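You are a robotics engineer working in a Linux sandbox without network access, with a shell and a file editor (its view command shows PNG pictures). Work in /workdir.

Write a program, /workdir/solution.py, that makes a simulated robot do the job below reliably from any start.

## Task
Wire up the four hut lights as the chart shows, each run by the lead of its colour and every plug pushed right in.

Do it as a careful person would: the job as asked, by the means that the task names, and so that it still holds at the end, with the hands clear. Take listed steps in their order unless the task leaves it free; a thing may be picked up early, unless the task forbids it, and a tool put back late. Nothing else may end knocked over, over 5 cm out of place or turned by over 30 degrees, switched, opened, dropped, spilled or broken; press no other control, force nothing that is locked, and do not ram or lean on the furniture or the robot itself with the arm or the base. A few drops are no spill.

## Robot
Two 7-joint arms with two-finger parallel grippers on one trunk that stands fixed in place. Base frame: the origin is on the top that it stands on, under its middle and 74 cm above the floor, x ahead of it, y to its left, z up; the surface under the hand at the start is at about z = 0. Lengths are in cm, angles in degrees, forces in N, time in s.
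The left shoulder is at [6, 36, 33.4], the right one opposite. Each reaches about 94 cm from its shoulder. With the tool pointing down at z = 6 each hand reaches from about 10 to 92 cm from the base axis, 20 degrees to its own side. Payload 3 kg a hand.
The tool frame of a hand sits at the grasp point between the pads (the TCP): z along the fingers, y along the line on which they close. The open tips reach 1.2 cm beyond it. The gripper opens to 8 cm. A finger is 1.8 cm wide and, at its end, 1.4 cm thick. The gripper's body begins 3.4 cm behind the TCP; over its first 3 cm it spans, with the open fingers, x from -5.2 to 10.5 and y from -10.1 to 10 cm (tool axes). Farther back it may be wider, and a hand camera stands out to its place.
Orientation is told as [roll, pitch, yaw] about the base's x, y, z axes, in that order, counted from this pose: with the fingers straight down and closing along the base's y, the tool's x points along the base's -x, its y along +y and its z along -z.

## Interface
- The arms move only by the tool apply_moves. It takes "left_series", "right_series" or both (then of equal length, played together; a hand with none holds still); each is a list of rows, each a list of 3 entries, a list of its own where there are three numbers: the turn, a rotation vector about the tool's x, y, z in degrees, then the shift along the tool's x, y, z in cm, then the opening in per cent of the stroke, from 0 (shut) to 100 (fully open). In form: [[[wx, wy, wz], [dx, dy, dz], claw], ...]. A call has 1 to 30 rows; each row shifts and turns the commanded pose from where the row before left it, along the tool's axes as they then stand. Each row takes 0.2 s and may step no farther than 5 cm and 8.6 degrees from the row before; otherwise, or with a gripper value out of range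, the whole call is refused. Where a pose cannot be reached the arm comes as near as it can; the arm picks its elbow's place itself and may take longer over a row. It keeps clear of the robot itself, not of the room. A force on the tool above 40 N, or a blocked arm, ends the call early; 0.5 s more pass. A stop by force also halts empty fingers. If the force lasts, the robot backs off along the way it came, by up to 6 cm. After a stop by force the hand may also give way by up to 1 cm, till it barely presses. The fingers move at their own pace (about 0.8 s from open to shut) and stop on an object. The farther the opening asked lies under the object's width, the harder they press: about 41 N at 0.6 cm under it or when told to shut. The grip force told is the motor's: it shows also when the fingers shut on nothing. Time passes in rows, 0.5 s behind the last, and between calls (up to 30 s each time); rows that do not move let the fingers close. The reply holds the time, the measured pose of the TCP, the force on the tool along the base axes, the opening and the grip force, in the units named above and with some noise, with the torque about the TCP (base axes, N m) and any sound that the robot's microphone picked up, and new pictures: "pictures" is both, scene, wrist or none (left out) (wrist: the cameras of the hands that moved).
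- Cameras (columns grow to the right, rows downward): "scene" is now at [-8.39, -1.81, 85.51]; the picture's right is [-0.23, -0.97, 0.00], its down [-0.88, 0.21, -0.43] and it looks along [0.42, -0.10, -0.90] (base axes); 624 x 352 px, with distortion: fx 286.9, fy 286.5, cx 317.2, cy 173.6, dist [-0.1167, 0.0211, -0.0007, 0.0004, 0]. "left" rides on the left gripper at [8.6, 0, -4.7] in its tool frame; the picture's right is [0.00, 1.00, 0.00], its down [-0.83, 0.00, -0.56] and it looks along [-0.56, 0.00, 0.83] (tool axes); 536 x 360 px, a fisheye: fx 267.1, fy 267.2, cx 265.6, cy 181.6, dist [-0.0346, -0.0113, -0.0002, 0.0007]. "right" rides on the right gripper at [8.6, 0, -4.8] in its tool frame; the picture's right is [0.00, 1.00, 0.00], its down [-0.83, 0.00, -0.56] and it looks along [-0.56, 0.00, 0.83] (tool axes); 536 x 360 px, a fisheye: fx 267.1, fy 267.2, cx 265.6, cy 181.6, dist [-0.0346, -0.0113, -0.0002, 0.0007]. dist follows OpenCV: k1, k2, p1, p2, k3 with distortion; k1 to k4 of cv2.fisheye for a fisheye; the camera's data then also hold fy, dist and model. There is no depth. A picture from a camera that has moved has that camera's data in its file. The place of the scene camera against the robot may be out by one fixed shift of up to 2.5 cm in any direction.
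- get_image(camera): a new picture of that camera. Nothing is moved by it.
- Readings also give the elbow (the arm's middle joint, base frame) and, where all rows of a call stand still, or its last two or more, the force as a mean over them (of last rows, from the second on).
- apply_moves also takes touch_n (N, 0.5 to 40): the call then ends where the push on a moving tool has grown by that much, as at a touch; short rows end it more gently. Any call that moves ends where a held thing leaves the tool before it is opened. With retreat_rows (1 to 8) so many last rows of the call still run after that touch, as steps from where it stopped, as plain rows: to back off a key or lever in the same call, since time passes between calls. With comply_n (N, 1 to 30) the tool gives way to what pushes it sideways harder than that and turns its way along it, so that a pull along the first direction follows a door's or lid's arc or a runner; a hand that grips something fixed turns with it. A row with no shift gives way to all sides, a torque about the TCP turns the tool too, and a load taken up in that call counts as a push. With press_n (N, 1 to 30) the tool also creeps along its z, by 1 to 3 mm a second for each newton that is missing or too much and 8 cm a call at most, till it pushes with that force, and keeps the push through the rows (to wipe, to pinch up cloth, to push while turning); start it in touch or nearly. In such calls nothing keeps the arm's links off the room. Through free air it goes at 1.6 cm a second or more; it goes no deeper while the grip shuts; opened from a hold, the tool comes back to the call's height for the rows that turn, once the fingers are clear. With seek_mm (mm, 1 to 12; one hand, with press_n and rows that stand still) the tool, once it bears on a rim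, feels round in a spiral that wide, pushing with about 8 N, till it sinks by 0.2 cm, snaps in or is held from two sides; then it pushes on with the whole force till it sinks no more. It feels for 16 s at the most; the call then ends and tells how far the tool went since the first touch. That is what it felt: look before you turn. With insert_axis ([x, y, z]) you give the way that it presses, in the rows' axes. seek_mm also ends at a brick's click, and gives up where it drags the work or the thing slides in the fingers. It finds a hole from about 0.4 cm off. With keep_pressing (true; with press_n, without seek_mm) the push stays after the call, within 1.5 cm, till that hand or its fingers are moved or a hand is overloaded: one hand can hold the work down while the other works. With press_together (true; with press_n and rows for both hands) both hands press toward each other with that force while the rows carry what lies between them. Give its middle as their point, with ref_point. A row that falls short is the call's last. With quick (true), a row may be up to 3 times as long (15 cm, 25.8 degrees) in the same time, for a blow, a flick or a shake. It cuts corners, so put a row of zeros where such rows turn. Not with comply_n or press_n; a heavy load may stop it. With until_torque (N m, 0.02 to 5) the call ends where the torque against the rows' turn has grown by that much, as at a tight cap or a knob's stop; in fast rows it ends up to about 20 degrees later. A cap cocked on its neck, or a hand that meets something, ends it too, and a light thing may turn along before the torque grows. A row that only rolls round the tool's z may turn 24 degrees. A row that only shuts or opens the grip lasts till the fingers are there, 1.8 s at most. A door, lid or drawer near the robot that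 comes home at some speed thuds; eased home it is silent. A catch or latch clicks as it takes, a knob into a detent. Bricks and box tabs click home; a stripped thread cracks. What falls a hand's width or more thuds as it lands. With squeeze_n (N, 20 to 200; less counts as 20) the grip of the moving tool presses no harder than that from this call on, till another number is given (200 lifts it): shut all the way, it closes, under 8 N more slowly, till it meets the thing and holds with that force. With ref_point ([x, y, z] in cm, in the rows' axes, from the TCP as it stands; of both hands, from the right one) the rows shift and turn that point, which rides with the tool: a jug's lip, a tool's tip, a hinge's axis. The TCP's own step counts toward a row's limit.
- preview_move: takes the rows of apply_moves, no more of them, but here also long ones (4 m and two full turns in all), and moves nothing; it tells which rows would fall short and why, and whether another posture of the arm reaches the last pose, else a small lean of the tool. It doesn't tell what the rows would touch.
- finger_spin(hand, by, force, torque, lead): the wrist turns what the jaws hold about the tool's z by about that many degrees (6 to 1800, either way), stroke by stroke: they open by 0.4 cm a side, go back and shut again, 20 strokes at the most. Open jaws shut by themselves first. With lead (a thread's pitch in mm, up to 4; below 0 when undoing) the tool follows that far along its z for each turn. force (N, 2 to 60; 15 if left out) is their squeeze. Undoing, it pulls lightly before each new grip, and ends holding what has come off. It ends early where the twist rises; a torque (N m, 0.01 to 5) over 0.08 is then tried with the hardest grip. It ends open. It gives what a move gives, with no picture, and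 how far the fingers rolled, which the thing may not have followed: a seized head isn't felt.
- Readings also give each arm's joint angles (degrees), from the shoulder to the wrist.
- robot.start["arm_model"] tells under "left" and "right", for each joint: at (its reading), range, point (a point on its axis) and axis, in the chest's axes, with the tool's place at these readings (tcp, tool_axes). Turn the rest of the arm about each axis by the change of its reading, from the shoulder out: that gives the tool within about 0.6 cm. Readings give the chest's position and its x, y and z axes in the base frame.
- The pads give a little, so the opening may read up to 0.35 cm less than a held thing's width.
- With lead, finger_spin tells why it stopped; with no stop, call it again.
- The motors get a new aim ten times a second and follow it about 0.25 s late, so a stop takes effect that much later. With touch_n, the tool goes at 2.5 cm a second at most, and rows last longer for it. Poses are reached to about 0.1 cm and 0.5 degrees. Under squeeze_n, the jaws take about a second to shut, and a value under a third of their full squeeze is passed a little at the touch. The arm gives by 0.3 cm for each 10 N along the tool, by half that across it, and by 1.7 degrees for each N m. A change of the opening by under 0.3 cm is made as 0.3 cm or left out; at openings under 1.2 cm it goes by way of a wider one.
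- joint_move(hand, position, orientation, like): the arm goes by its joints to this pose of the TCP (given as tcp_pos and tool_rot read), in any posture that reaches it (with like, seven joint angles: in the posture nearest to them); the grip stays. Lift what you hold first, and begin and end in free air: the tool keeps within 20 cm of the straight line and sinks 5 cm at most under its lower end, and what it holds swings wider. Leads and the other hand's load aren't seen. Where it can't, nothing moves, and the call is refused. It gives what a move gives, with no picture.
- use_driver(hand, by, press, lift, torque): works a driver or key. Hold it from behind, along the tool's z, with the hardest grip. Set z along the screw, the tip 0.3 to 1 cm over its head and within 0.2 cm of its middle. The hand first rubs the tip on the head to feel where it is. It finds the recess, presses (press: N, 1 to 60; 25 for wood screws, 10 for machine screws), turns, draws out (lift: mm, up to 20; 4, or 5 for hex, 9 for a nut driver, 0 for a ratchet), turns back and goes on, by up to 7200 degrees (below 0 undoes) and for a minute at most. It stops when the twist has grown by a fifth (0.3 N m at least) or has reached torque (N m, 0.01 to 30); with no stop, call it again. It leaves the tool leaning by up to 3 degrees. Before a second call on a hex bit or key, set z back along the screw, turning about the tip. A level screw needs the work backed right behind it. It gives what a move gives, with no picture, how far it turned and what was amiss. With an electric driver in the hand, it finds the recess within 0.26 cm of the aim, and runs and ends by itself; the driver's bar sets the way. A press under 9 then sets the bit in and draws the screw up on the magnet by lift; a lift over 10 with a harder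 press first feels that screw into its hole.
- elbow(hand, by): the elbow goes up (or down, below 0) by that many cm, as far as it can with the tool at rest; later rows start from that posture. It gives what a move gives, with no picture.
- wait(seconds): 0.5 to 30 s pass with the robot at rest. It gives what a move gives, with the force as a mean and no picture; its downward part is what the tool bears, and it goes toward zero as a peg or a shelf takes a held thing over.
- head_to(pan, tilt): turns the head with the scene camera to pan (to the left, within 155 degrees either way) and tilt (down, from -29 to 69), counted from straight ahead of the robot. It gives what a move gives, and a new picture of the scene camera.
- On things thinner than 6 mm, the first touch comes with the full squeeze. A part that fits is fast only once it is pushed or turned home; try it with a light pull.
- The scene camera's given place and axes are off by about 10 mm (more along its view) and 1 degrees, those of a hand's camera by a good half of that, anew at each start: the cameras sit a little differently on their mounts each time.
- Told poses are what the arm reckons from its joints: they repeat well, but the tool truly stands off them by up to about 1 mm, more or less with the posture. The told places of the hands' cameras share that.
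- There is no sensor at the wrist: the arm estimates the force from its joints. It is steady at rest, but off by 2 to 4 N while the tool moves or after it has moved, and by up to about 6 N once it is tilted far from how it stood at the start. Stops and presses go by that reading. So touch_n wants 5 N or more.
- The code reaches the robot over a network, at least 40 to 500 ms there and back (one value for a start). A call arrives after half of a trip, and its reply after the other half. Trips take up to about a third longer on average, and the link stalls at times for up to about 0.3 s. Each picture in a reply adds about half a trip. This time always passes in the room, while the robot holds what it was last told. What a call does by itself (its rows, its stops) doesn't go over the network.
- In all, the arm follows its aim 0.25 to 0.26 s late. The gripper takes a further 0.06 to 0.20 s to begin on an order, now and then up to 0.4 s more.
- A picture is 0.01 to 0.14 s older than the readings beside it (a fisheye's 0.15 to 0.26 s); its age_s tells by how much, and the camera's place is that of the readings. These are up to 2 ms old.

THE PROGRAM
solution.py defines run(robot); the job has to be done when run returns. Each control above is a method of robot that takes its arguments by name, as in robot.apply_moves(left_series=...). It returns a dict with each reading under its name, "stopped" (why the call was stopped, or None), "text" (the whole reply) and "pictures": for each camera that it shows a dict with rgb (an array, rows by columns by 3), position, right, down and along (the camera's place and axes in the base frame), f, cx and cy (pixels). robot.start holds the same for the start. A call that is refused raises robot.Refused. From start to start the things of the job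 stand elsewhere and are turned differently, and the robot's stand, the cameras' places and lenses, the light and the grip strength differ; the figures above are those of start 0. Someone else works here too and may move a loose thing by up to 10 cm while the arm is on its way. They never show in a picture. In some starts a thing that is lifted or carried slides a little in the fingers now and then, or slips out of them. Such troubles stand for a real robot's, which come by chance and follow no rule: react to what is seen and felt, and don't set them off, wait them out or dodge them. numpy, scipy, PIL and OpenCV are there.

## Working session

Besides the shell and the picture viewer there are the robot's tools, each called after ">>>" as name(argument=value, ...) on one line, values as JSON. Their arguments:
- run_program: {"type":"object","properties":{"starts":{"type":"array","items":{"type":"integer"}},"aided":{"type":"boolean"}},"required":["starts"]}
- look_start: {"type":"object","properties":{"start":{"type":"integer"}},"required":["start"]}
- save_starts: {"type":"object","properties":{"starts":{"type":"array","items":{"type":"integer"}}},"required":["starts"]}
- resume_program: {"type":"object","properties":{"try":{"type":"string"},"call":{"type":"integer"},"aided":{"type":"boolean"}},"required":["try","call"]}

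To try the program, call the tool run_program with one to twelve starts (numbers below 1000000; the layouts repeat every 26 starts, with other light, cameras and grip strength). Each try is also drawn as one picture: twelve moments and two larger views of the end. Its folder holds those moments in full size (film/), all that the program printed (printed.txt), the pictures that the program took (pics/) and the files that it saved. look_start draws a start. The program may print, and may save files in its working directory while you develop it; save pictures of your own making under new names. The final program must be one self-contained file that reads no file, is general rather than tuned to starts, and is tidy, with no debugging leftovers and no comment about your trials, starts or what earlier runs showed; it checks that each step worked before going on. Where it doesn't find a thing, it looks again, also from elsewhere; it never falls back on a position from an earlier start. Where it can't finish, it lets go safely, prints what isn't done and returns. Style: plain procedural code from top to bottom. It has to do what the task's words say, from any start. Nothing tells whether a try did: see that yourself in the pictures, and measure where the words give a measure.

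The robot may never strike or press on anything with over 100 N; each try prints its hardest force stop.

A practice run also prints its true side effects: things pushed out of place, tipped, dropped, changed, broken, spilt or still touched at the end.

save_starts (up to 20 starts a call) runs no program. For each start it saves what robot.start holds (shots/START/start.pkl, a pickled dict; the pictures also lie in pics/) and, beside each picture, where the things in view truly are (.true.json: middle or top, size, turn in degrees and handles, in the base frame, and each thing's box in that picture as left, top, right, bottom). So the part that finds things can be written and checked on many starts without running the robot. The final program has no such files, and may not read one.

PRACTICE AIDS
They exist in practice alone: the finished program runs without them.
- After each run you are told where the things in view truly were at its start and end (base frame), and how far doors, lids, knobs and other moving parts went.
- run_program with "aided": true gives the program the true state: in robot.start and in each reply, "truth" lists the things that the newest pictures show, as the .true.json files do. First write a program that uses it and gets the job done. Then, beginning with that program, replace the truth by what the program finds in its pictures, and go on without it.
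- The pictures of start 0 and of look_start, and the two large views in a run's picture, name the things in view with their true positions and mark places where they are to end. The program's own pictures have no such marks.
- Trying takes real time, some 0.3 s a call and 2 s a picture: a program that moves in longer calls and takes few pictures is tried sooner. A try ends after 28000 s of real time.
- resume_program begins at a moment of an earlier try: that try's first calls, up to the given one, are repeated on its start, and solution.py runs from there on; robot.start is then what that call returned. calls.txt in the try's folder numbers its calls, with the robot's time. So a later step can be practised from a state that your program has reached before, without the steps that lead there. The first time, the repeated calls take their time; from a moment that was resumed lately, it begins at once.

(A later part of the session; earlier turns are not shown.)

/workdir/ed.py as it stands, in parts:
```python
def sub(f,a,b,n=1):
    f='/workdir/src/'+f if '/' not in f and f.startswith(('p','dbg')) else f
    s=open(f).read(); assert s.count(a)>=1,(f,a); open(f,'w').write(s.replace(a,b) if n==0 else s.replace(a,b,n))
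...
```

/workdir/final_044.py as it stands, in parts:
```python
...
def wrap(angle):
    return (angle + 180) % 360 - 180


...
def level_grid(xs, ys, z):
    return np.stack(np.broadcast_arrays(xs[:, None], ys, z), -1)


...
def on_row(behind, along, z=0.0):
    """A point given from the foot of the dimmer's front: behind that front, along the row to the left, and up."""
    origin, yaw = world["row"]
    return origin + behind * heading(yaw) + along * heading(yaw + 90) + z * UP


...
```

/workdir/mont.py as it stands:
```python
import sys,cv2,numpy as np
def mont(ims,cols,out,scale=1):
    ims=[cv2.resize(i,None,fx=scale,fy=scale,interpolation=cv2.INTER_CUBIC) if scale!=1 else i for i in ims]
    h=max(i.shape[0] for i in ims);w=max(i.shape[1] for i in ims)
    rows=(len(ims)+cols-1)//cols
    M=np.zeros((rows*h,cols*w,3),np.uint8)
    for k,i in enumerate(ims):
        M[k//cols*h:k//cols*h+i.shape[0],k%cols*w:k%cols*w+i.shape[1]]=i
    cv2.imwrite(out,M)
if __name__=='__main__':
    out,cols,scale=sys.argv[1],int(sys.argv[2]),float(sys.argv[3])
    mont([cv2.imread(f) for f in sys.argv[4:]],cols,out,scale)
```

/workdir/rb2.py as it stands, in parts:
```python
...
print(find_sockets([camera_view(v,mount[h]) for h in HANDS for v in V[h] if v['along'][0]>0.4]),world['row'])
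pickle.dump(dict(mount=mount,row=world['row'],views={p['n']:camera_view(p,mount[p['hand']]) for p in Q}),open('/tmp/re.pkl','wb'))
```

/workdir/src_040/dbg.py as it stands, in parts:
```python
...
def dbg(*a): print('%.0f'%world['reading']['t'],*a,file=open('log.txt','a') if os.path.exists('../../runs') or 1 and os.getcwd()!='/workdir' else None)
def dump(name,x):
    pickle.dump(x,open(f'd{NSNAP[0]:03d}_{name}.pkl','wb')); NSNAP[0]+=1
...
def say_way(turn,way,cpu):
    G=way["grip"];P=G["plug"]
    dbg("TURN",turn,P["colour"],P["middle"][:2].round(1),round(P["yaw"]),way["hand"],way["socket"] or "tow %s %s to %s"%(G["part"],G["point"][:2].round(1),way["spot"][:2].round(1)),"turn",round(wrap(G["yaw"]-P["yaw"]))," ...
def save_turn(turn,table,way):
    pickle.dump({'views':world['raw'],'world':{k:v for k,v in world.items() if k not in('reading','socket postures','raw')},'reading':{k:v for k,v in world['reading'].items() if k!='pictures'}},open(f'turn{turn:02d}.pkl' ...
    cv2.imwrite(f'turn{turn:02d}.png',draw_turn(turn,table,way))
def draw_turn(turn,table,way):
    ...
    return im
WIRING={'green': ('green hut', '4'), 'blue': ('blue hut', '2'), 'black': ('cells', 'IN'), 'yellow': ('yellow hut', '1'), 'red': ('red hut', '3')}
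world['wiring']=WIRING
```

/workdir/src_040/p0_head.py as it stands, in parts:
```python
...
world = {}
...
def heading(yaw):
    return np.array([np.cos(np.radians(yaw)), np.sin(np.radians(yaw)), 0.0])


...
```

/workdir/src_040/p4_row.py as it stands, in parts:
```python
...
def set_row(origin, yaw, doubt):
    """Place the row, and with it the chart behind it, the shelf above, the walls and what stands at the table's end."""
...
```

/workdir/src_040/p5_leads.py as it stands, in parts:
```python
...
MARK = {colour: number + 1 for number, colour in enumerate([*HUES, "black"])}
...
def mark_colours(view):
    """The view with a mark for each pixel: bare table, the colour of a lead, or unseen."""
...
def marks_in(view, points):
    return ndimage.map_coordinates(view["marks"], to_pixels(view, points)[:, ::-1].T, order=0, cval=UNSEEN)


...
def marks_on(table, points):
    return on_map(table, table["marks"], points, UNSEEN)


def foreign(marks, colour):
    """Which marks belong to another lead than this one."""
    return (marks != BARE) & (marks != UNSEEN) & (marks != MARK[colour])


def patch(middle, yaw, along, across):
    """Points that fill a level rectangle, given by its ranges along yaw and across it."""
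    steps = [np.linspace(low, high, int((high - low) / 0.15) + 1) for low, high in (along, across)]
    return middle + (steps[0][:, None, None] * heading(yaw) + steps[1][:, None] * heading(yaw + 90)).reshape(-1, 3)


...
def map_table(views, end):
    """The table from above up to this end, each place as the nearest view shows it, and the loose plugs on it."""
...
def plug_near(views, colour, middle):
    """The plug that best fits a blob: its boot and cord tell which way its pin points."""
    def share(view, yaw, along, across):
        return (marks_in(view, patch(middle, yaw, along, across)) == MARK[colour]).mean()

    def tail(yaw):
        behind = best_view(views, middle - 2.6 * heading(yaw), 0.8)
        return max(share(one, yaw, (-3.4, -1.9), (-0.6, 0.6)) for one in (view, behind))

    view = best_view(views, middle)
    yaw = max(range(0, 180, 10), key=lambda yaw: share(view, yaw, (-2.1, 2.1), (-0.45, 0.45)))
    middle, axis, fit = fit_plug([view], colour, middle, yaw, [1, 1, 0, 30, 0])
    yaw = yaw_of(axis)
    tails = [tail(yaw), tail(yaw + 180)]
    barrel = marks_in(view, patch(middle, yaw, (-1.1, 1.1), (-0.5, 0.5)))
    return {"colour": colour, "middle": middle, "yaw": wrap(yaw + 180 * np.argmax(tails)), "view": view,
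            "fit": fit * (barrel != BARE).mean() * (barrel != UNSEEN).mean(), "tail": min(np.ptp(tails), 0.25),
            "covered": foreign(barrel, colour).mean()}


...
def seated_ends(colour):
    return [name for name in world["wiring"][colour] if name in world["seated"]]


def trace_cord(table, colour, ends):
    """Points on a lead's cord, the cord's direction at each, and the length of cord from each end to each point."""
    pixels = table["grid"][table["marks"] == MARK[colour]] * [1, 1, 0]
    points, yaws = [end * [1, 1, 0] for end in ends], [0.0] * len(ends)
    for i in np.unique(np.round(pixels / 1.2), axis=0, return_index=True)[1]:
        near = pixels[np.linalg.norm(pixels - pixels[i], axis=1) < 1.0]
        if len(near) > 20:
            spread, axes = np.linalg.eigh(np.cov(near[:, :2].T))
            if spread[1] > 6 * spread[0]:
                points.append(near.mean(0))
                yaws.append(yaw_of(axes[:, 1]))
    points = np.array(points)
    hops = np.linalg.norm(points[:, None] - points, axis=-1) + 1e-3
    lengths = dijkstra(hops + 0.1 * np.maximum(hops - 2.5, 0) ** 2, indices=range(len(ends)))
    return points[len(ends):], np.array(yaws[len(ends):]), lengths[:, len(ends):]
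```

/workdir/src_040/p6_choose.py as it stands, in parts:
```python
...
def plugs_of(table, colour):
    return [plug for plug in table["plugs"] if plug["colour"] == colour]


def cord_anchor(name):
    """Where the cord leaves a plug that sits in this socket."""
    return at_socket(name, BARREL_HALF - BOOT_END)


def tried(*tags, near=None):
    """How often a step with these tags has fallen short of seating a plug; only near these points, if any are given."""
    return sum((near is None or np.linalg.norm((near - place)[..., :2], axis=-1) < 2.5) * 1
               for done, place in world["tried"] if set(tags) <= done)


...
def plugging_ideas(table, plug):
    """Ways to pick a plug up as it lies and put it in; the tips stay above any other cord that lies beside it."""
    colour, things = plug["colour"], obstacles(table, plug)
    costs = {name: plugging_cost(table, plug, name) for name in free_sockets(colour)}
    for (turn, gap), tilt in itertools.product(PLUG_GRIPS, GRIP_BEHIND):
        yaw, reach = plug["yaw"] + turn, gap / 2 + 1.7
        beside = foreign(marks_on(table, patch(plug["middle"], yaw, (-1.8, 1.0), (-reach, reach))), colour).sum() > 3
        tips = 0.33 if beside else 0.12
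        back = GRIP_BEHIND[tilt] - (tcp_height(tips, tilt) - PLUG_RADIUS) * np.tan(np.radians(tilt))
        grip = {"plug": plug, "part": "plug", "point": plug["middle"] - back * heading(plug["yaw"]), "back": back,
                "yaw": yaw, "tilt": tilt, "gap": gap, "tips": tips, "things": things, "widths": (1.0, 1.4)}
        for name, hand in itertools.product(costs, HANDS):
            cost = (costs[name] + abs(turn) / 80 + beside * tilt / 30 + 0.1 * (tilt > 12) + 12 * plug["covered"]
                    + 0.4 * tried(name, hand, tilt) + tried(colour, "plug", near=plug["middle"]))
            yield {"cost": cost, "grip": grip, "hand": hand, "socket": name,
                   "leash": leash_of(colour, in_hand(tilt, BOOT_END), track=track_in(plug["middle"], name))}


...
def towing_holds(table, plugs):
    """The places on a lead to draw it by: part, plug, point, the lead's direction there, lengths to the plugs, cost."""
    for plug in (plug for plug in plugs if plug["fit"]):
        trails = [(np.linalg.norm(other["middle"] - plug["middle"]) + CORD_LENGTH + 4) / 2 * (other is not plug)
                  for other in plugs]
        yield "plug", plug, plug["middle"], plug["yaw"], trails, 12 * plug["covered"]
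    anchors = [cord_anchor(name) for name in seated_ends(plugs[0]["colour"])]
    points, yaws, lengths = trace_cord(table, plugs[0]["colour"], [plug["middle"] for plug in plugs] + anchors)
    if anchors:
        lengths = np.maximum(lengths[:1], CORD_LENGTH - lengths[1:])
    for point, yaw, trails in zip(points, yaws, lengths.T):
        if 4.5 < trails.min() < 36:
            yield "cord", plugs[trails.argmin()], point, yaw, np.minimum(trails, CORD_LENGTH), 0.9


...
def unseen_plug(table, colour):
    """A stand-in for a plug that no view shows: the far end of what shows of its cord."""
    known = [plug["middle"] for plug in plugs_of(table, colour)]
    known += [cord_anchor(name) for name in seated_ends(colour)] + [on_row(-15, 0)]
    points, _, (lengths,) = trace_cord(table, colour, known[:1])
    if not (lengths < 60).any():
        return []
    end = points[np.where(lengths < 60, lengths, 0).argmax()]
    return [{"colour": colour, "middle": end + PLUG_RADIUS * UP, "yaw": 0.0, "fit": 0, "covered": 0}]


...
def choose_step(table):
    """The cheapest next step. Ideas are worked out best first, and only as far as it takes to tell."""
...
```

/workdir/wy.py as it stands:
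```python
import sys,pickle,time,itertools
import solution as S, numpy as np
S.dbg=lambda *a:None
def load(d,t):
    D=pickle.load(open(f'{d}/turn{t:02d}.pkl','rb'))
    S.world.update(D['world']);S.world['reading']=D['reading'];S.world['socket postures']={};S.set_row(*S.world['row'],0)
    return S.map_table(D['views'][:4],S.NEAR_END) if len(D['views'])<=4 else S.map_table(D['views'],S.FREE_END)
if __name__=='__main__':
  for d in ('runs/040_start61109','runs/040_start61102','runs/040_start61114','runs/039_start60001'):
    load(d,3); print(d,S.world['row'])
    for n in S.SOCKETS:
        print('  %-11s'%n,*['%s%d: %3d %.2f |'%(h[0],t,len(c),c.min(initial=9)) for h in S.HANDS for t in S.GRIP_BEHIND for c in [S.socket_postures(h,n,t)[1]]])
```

View /workdir/v/a.png

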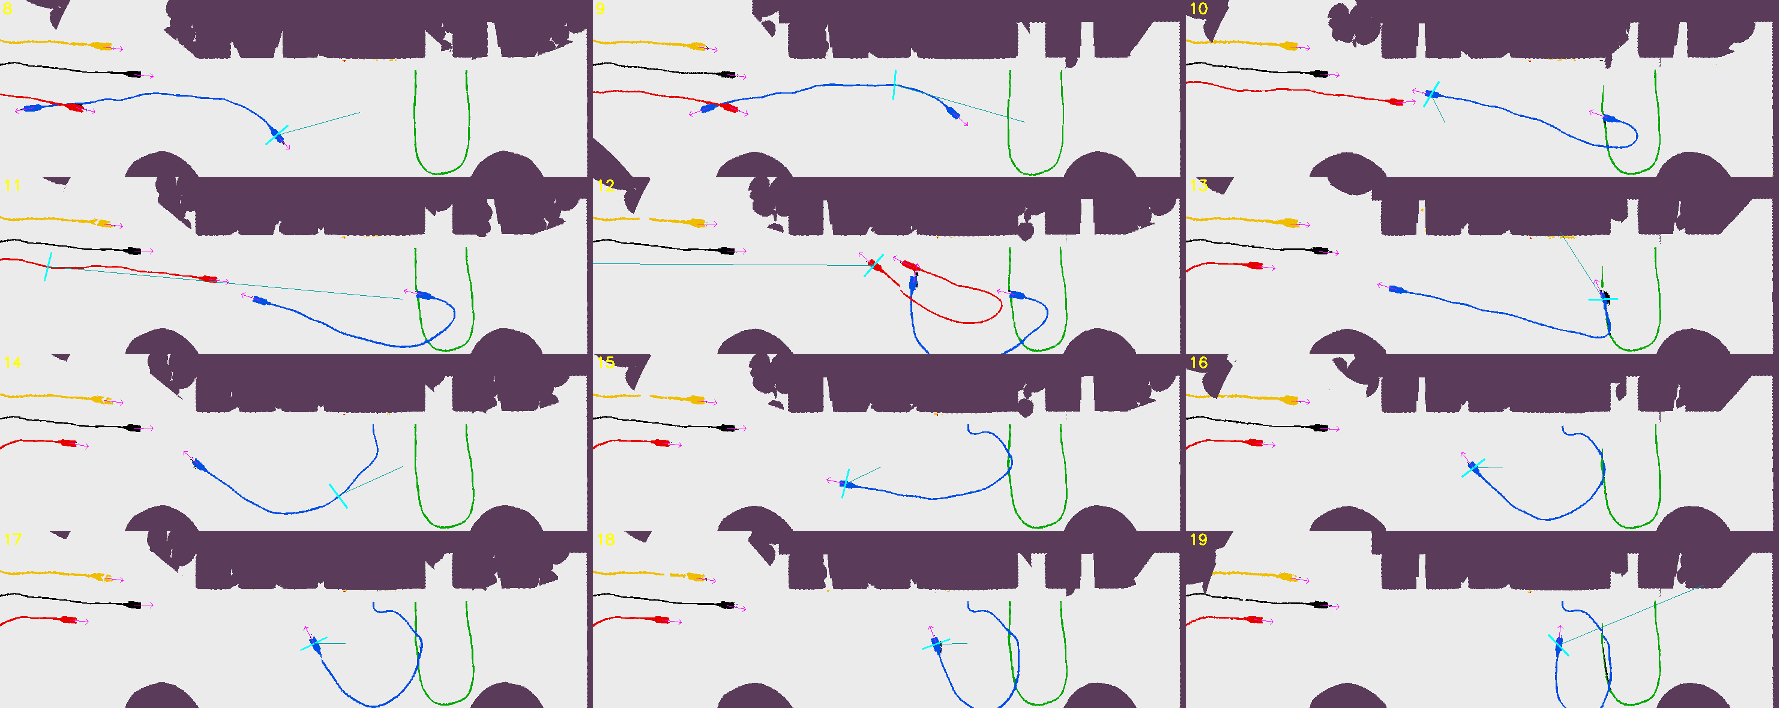

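```bash
cd /workdir && cp -r src src_044 && cat > tc0.py <<'E'
# cache maps of all logged turns for quick offline checks
import glob,pickle,zlib
from wy import load,S
from multiprocessing import Pool
def one(f):
    d,t=f.rsplit('/',1);t=int(t[4:6]);T=load(d,t)
    return dict(run=d,turn=t,marks=zlib.compress(pickle.dumps(T['marks'])),g0=T['grid'][0,0],row=S.world['row'],seated=set(S.world['seated']),wiring=S.world['wiring'],plugs=[{k:v for k,v in p.items() if k!='view'} for p in T['plugs']])
if __name__=='__main__':
    F=sorted(glob.glob('runs/04[03]_*/turn*.pkl')+glob.glob('runs/039_*/turn*.pkl'))
    with Pool(2) as P: R=P.map(one,F,8)
    pickle.dump(R,open('/tmp/maps.pkl','wb'))
E
export OMP_NUM_THREADS=1 OPENBLAS_NUM_THREADS=1; time timeout 570 python tc0.py; grep -n "trace_cord" src/*.py; cat rb.py
```

```text
src/p5_leads.py:221:def trace_cord(table, colour, ends):
src/p6_choose.py:186:    points, yaws, lengths = trace_cord(table, plugs[0]["colour"], [plug["middle"] for plug in plugs] + anchors)
src/p6_choose.py:286:    points, _, (lengths,) = trace_cord(table, colour, known[:1])
# rebuild survey maps of a run without log:  rb.py run  run_with_pkl  build
import sys,glob,json,pickle
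exec(open(sys.argv[3]).read())
exec(open('/workdir/src/dbg.py').read())
from mont import mont
D=pickle.load(open(sys.argv[2]+'/turn00.pkl','rb'));world.update(D['world']);world['reading']=D['reading'];set_row(*world['row'],0);world['white']={h:np.ones(3) for h in HANDS}
V0=D['views'][0];group=[];ims=[];n=0
for f in sorted(glob.glob(sys.argv[1]+'/pics/*.json'),key=lambda f:int(f.split('/')[-1].split('_')[0])):
    hand=f.split('_')[-1][:-5]
    if hand=='scene': continue
    J=json.load(open(f));rgb=cv2.imread(f[:-4]+'png')[...,::-1].copy()
    p={k:(np.array(v) if isinstance(v,list) else v) for k,v in J.items()};p['rgb']=rgb;p.setdefault('f',p.get('fx'))
    cam=np.array([[0,1,0],[-.826,0,-.5635],[-.5635,0,.826]]);ax=np.array([p['right'],p['down'],p['along']]).T@cam
    p['tool']=(p['position']-ax@CAMERA_PLACE,ax,2.4);p['hand']=hand;v=camera_view(p,world['mount'][hand])
    if p['position'][2]>24 and p['along'][2]<-0.97: group.append(v)
    else:
        if p['position'][2]<20: print('   hover',f.split('/')[-1],p['tool'][0].round(1))
        group=[]
    if len(group)==4:
        t=map_table([mark_colours(v) for v in group],NEAR_END);group=[]
        print(n,f.split('/')[-1],['%s %s y%.0f f%.2f'%(p['colour'],p['middle'][:2].round(0),p['yaw'],p['fit']) for p in t['plugs'] if p['middle'][0]<37.5 or p['middle'][1]>24 or p['colour'] in sys.argv[4]])
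        cv2.imwrite('/tmp/rb%02d.png'%n,draw_turn(n,t,None));n+=1
real	2m51.673s
user	5m18.812s
sys	0m15.201s
```

```bash
cd /workdir && cat > e1.py <<'E'
from ed import sub
sub('src/p5_leads.py','''    """Points on a lead's cord, the cord's direction at each, and the length of cord from each end to each point."""
    pixels = table["grid"][table["marks"] == MARK[colour]] * [1, 1, 0]
    points, yaws = [end * [1, 1, 0] for end in ends], [0.0] * len(ends)
''','''    """Points on a lead's cord, the cord's direction at each, and the length of cord from each end to each point.

    An end is a place and a direction. Where the cord crosses itself, it is followed straight on."""
    pixels = table["grid"][table["marks"] == MARK[colour]] * [1, 1, 0]
    points, yaws = [place * [1, 1, 0] for place, _ in ends], [yaw for _, yaw in ends]
''')
sub('src/p5_leads.py','''    points = np.array(points)
    hops = np.linalg.norm(points[:, None] - points, axis=-1) + 1e-3
    lengths = dijkstra(hops + 0.1 * np.maximum(hops - 2.5, 0) ** 2, indices=range(len(ends)))
    return points[len(ends):], np.array(yaws[len(ends):]), lengths[:, len(ends):]
''','''    points, yaws = np.array(points), np.array(yaws)
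    steps = points[:, None] - points
    hops = np.linalg.norm(steps, axis=-1) + 1e-3
    hops += 0.1 * np.maximum(hops - 2.5, 0) ** 2
    askew = abs(wrap(2 * (np.degrees(np.arctan2(steps[..., 1], steps[..., 0])) - yaws))) / 2
    costs, previous = dijkstra(hops + np.clip(askew + askew.T - 50, 0, 35), indices=range(len(ends)),
                               return_predecessors=True)
    lengths = np.zeros_like(costs)
    for cost, before, length in zip(costs, previous, lengths):
        for i in np.argsort(cost)[1:]:
            length[i] = length[before[i]] + hops[before[i], i]
    return points[len(ends):], yaws[len(ends):], lengths[:, len(ends):]
''')
sub('src/p6_choose.py','''    anchors = [cord_anchor(name) for name in seated_ends(plugs[0]["colour"])]
    points, yaws, lengths = trace_cord(table, plugs[0]["colour"], [plug["middle"] for plug in plugs] + anchors)
    if anchors:
''','''    points, yaws, lengths = trace_cord(table, plugs[0]["colour"], cord_ends(plugs, plugs[0]["colour"]))
    if seated_ends(plugs[0]["colour"]):
''')
sub('src/p6_choose.py','''    known = [plug["middle"] for plug in plugs_of(table, colour)]
    known += [cord_anchor(name) for name in seated_ends(colour)] + [on_row(-15, 0)]
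''','''    known = cord_ends(plugs_of(table, colour), colour) + [(on_row(-15, 0), 90.0)]
''')
sub('src/p6_choose.py','''def tried(*tags''','''def cord_ends(plugs, colour):
    """Place and direction of these loose plugs of a lead, then of its seated ones."""
    return ([(plug["middle"], plug["yaw"]) for plug in plugs]
            + [(cord_anchor(name), world["row"][1]) for name in seated_ends(colour)])


def tried(*tags''')
E
PYTHONPATH=. python e1.py && cat src/p[0-9]*.py > new.py && cat > tc1.py <<'E'
import pickle,zlib,numpy as np,cv2,sys
import final_044 as O, new as N
from mont import mont
R=pickle.load(open('/tmp/maps.pkl','rb'));out=[]
for r in R:
    marks=pickle.loads(zlib.decompress(r['marks']));g=r['g0']
    grid=N.level_grid(g[0]+np.arange(marks.shape[0])*N.CELL,g[1]+np.arange(marks.shape[1])*N.CELL,0.3)
    T=dict(grid=grid,marks=marks)
    for S in O,N: S.world.update(row=r['row'],seated=r['seated'],wiring=r['wiring'])
    for c in r['wiring']:
        P=[p for p in r['plugs'] if p['colour']==c];E=N.cord_ends(P,c)
        if not P: continue
        pts,_,a=O.trace_cord(T,c,[e[0] for e in E]);_,_,b=N.trace_cord(T,c,E)
        if len(pts): out.append(dict(run=r['run'],turn=r['turn'],c=c,pts=pts,a=a,b=b,E=E,n=len(P)))
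pickle.dump(out,open('/tmp/tr.pkl','wb'))
E
time python tc1.py && cat > tc2.py <<'E'
import pickle,numpy as np,cv2
from mont import mont
out=pickle.load(open('/tmp/tr.pkl','rb'));print(len(out))
two=[o for o in out if len(o['E'])==2]
for k in 'ab':
    e=np.array([np.mean(abs(o[k].sum(0)-(49.5 if o['n']==1 else 52))>6) for o in two]);print(k,len(e),e.mean(),np.histogram(e,[0,.05,.15,.3,.6,1.01])[0])
    print('   median sum',[np.median(np.concatenate([o[k].sum(0) for o in two if o['n']==n])) for n in(1,2)])
D=sorted(out,key=lambda o:-np.mean((abs(o['a']-o['b'])>4).any(0)&(np.minimum(o['a'],o['b'])<55).any(0)))
ims=[];seen=set()
for o in D:
    key=(o['run'],o['c'],tuple(np.round(o['E'][0][0][:2]/2)))
    if key in seen: continue
    seen.add(key);f=np.mean((abs(o['a']-o['b'])>4).any(0)&(np.minimum(o['a'],o['b'])<55).any(0))
    if f<.15: break
    c=np.median(o['pts'],0);row=[]
    for k in 'ab':
        im=np.full((150,220,3),255,np.uint8)
        px=lambda p:(int(110-(p[1]-c[1])*4),int(75-(p[0]-c[0])*4))
        for p,l in zip(o['pts'],o[k][0]):
            col=cv2.applyColorMap(np.uint8([[min(l/55,1)*255]]),cv2.COLORMAP_JET)[0,0];cv2.circle(im,px(p),3,tuple(map(int,col)),-1)
        for i,(p,y) in enumerate(o['E']): cv2.arrowedLine(im,px(p),px(p+3*np.array([np.cos(np.radians(y)),np.sin(np.radians(y)),0])),(255,0,255) if i==0 else (0,0,0),2)
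        cv2.putText(im,'%s %s %d %s'%(k,o['run'][-5:],o['turn'],o['c']),(2,12),0,.4,(0,0,0),1);cv2.rectangle(im,(0,0),(219,149),(200,200,200));row.append(im)
    ims.append(np.hstack(row))
print(len(ims));mont(ims[:32],4,'v/b.png',1)
E
python tc2.py
```

```text
2655
a 1091 0.11516933164266997 [925  13   2  26 125]
   median sum [np.float64(50.6808064119625), np.float64(53.44927243953458)]
b 1091 0.0931900538286473 [944  18  10  15 104]
   median sum [np.float64(50.705863832965065), np.float64(53.4583607990084)]
96
real	0m25.643s
user	0m25.432s
sys	0m0.144s
```

View /workdir/v/b.png

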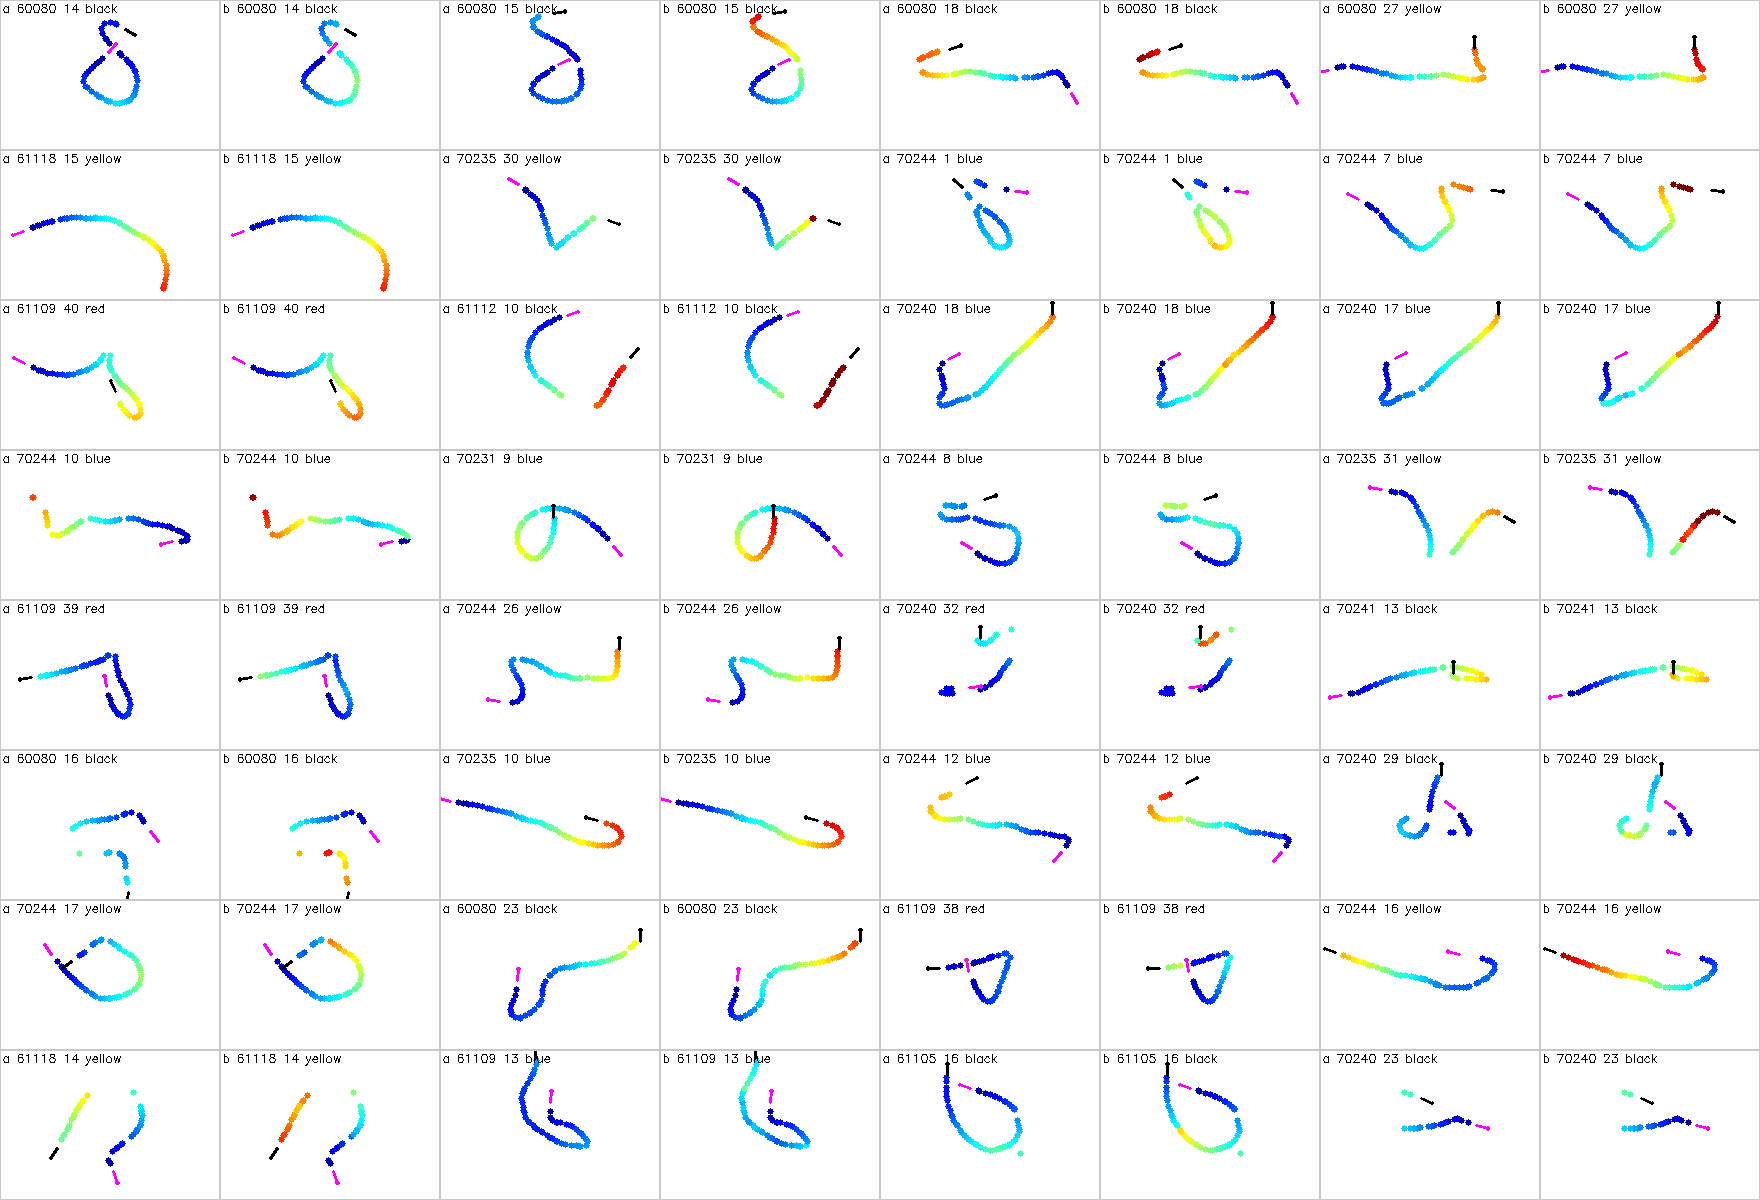

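```bash
cd /workdir && cat > tc3.py <<'E'
import pickle,zlib,numpy as np,sys
import new as N
from scipy.sparse.csgraph import dijkstra
R=pickle.load(open('/tmp/maps.pkl','rb'));C=[]
for r in R:
    marks=pickle.loads(zlib.decompress(r['marks']));g=r['g0']
    grid=N.level_grid(g[0]+np.arange(marks.shape[0])*N.CELL,g[1]+np.arange(marks.shape[1])*N.CELL,0.3)
    T=dict(grid=grid,marks=marks);N.world.update(row=r['row'],seated=r['seated'],wiring=r['wiring'])
    for c in r['wiring']:
        P=[p for p in r['plugs'] if p['colour']==c];E=N.cord_ends(P,c)
        if not P or len(E)<2: continue
        pts,y,_=N.trace_cord(T,c,E)
        if len(pts): C.append((np.vstack([[e[0]*[1,1,0] for e in E],pts]),np.r_[[e[1] for e in E],y],len(P)))
def tr(points,yaws,thr,cap,k,plain):
    steps=points[:,None]-points
    hops=np.linalg.norm(steps,axis=-1)+1e-3;hops+=0.1*np.maximum(hops-2.5,0)**2
    askew=abs(N.wrap(2*(np.degrees(np.arctan2(steps[...,1],steps[...,0]))-yaws)))/2
    costs,prev=dijkstra(hops+np.clip(k*(askew+askew.T-thr),0,cap),indices=range(2),return_predecessors=True)
    if plain: hops=dijkstra(hops)
    L=np.zeros_like(costs)
    for cost,before,length in zip(costs,prev,L):
        for i in np.argsort(cost)[1:]: length[i]=length[before[i]]+hops[before[i],i]
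    return L[:,2:]
base=[np.mean(abs(tr(p,y,50,0,1,0).sum(0)-(50.5 if n==1 else 53.4))>6) for p,y,n in C];base=np.array(base);print(base.mean())
for a in [(50,35,1,0),(50,35,1,1),(50,60,1,1),(40,60,1,1),(60,60,1,1),(50,60,2,1),(40,45,2,1),(30,100,1,1),(50,200,1,1),(40,35,.6,1)]:
    e=np.array([np.mean(abs(tr(p,y,*a).sum(0)-(50.5 if n==1 else 53.4))>6) for p,y,n in C])
    print(a,'%.4f'%e.mean(),'better',(e<base-.2).sum(),'worse',(e>base+.2).sum())
E
python tc3.py
```

```text
0.1147464173031412
(50, 35, 1, 0) 0.0892 better 53 worse 3
(50, 35, 1, 1) 0.0936 better 44 worse 1
(50, 60, 1, 1) 0.0931 better 50 worse 5
(40, 60, 1, 1) 0.0883 better 54 worse 1
(60, 60, 1, 1) 0.0962 better 45 worse 7
(50, 60, 2, 1) 0.0910 better 50 worse 1
(40, 45, 2, 1) 0.0899 better 51 worse 1
(30, 100, 1, 1) 0.0895 better 62 worse 9
(50, 200, 1, 1) 0.0943 better 51 worse 10
(40, 35, 0.6, 1) 0.0930 better 46 worse 0
```

```bash
cd /workdir && cat > e2.py <<'E'
from ed import sub
sub('src/p5_leads.py','''np.clip(askew + askew.T - 50, 0, 35), indices=range(len(ends)),
                               return_predecessors=True)
    lengths = np.zeros_like(costs)
''','''np.clip(askew + askew.T - 40, 0, 60), indices=range(len(ends)),
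                               return_predecessors=True)
    lengths, between = np.zeros_like(costs), dijkstra(hops)
''')
sub('src/p5_leads.py','length[before[i]] + hops[before[i], i]','length[before[i]] + between[before[i], i]')
sub('src/p5_leads.py','''    """The plug that best fits a blob: its boot and cord tell which way its pin points."""
''','''    """The plug that best fits a blob: its boot and cord tell which way its pin points.

    It counts as covered by its own cord if that lies against it, since gripping both could pull the other end out."""
''')
sub('src/p5_leads.py','''    barrel = marks_in(view, patch(middle, yaw, (-1.1, 1.1), (-0.5, 0.5)))
''','''    barrel = marks_in(view, patch(middle, yaw, (-1.1, 1.1), (-0.5, 0.5)))
    flanked = max(share(view, turned, (-1.6, 1.6), (1.05, 1.9)) for turned in (yaw, yaw + 180)) > 0.07
''')
sub('src/p5_leads.py','''            "covered": foreign(barrel, colour).mean()}''','''            "covered": foreign(barrel, colour).mean() + 0.25 * flanked * len(seated_ends(colour))}''')
sub('src/p6_choose.py','''        beside = foreign(marks_on(table, patch(plug["middle"], yaw, (-1.8, 1.0), (-reach, reach))), colour).sum() > 3
''','''        under = patch(plug["middle"], yaw, (-1.8, 1.0), (-reach, reach))
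        marks, apart = marks_on(table, under), abs((under - plug["middle"]) @ heading(plug["yaw"] + 90))
        beside = (foreign(marks, colour) | (marks == MARK[colour]) & (apart > 1.4)).sum() > 3
''')
E
PYTHONPATH=. python e2.py && cat src/p[0-9]*.py > new.py && cat > rp.py <<'E'
import sys,pickle,importlib,numpy as np,cv2,time
from mont import mont
D=pickle.load(open('/tmp/re.pkl','rb'));B=pickle.load(open('runs/040_start61124/turn05.pkl','rb'))
ims=[]
cases=[((505,508,511,515),{'green hut','4','2'}),((564,567,570,575),{'green hut','4','blue hut'})]
ns=sorted(D['views'])
for a in sys.argv[1:]:
    i=ns.index(int(a));cases.append((ns[i:i+4],{'green hut','4','blue hut','cells','IN','1','yellow hut','3','red hut'}))
for nums,seated in cases:
  for mod in 'final_044','new':
    S=importlib.import_module(mod);G=vars(S);exec(open('src/dbg.py').read(),G);G['dbg']=print
    S.world.update(B['world']);S.world.update(reading=B['reading'],seated=set(seated),tried=[],mount=D['mount'],hands=('right','left'));S.world['socket postures']={};S.set_row(*D['row'],0)
    S.world['white']={h:np.ones(3) for h in S.HANDS}
    T=S.map_table([S.mark_colours(D['views'][n]) for n in nums],S.NEAR_END)
    print(mod,nums,[(p['colour'],p['middle'][:2].round(),round(p['yaw']),round(p['covered'],2)) for p in T['plugs'] if p['colour']=='blue'])
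    t=time.time();w=S.choose_step(T)
    if w: S.say_way(nums[0],w,time.time()-t)
    ims.append(S.draw_turn(nums[0],T,w))
mont(ims,2,'v/a.png',.85)
E
python rb2.py runs/044_start80026 >/dev/null; python rp.py 1011 1384
```

```text
final_044 (505, 508, 511, 515) [('blue', array([ 27., -14.]), 47, np.float64(0.0))]
TURN 505 blue [ 27.1 -14.1] 47 right blue hut turn 20 tilt 30 tips 0.12 cost 1.87 cpu 0.9
new (505, 508, 511, 515) [('blue', array([ 27., -14.]), 47, np.float64(0.25))]
TURN 505 blue [ 27.1 -14.1] 47 left tow plug [ 27.1 -14.1] to [27.6 -7.6] turn -180 tilt 8 tips 0.33 cost 2.68 cpu 0.5
final_044 (564, 567, 570, 575) [('blue', array([ 41., -54.]), -90, np.float64(0.0))]
TURN 564 red [24.9 11. ] -90 right tow plug [24.9 11. ] to [ 27.6 -13.6] turn 0 tilt 8 tips 0.33 cost 8.46 cpu 1.1
new (564, 567, 570, 575) [('blue', array([ 41., -54.]), -90, np.float64(0.0))]
TURN 564 red [24.9 11. ] -90 right tow plug [24.9 11. ] to [ 27.6 -13.6] turn 0 tilt 8 tips 0.33 cost 8.46 cpu 1.5
final_044 [1011, 1014, 1017, 1020] [('blue', array([ 40., -55.]), -99, np.float64(0.0))]
TURN 1011 blue [ 40.3 -54.7] -99 left tow cord [ 26.4 -34.4] to [ 27.6 -40.6] turn -43 tilt 8 tips -0.05 cost 12.15 cpu 0.5
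new [1011, 1014, 1017, 1020] [('blue', array([ 40., -55.]), -99, np.float64(0.0))]
TURN 1011 blue [ 40.3 -54.7] -99 left tow cord [ 26.  -35.3] to [ 29.6 -40.6] turn 63 tilt 8 tips -0.05 cost 13.15 cpu 1.2
final_044 [1384, 1387, 1390, 1393] [('blue', array([ 40., -55.]), 89, np.float64(0.0))]
TURN 1384 blue [ 40.3 -55.3] 89 left tow cord [ 24.1 -41.2] to [ 29.6 -37.6] turn -74 tilt -12 tips -0.05 cost 13.08 cpu 0.5
new [1384, 1387, 1390, 1393] [('blue', array([ 40., -55.]), 89, np.float64(0.0))]
TURN 1384 blue [ 40.3 -55.3] 89 left tow cord [ 33.6 -36.6] to [ 27.6 -25.6] turn -90 tilt 8 tips -0.05 cost 9.28 cpu 0.6
```

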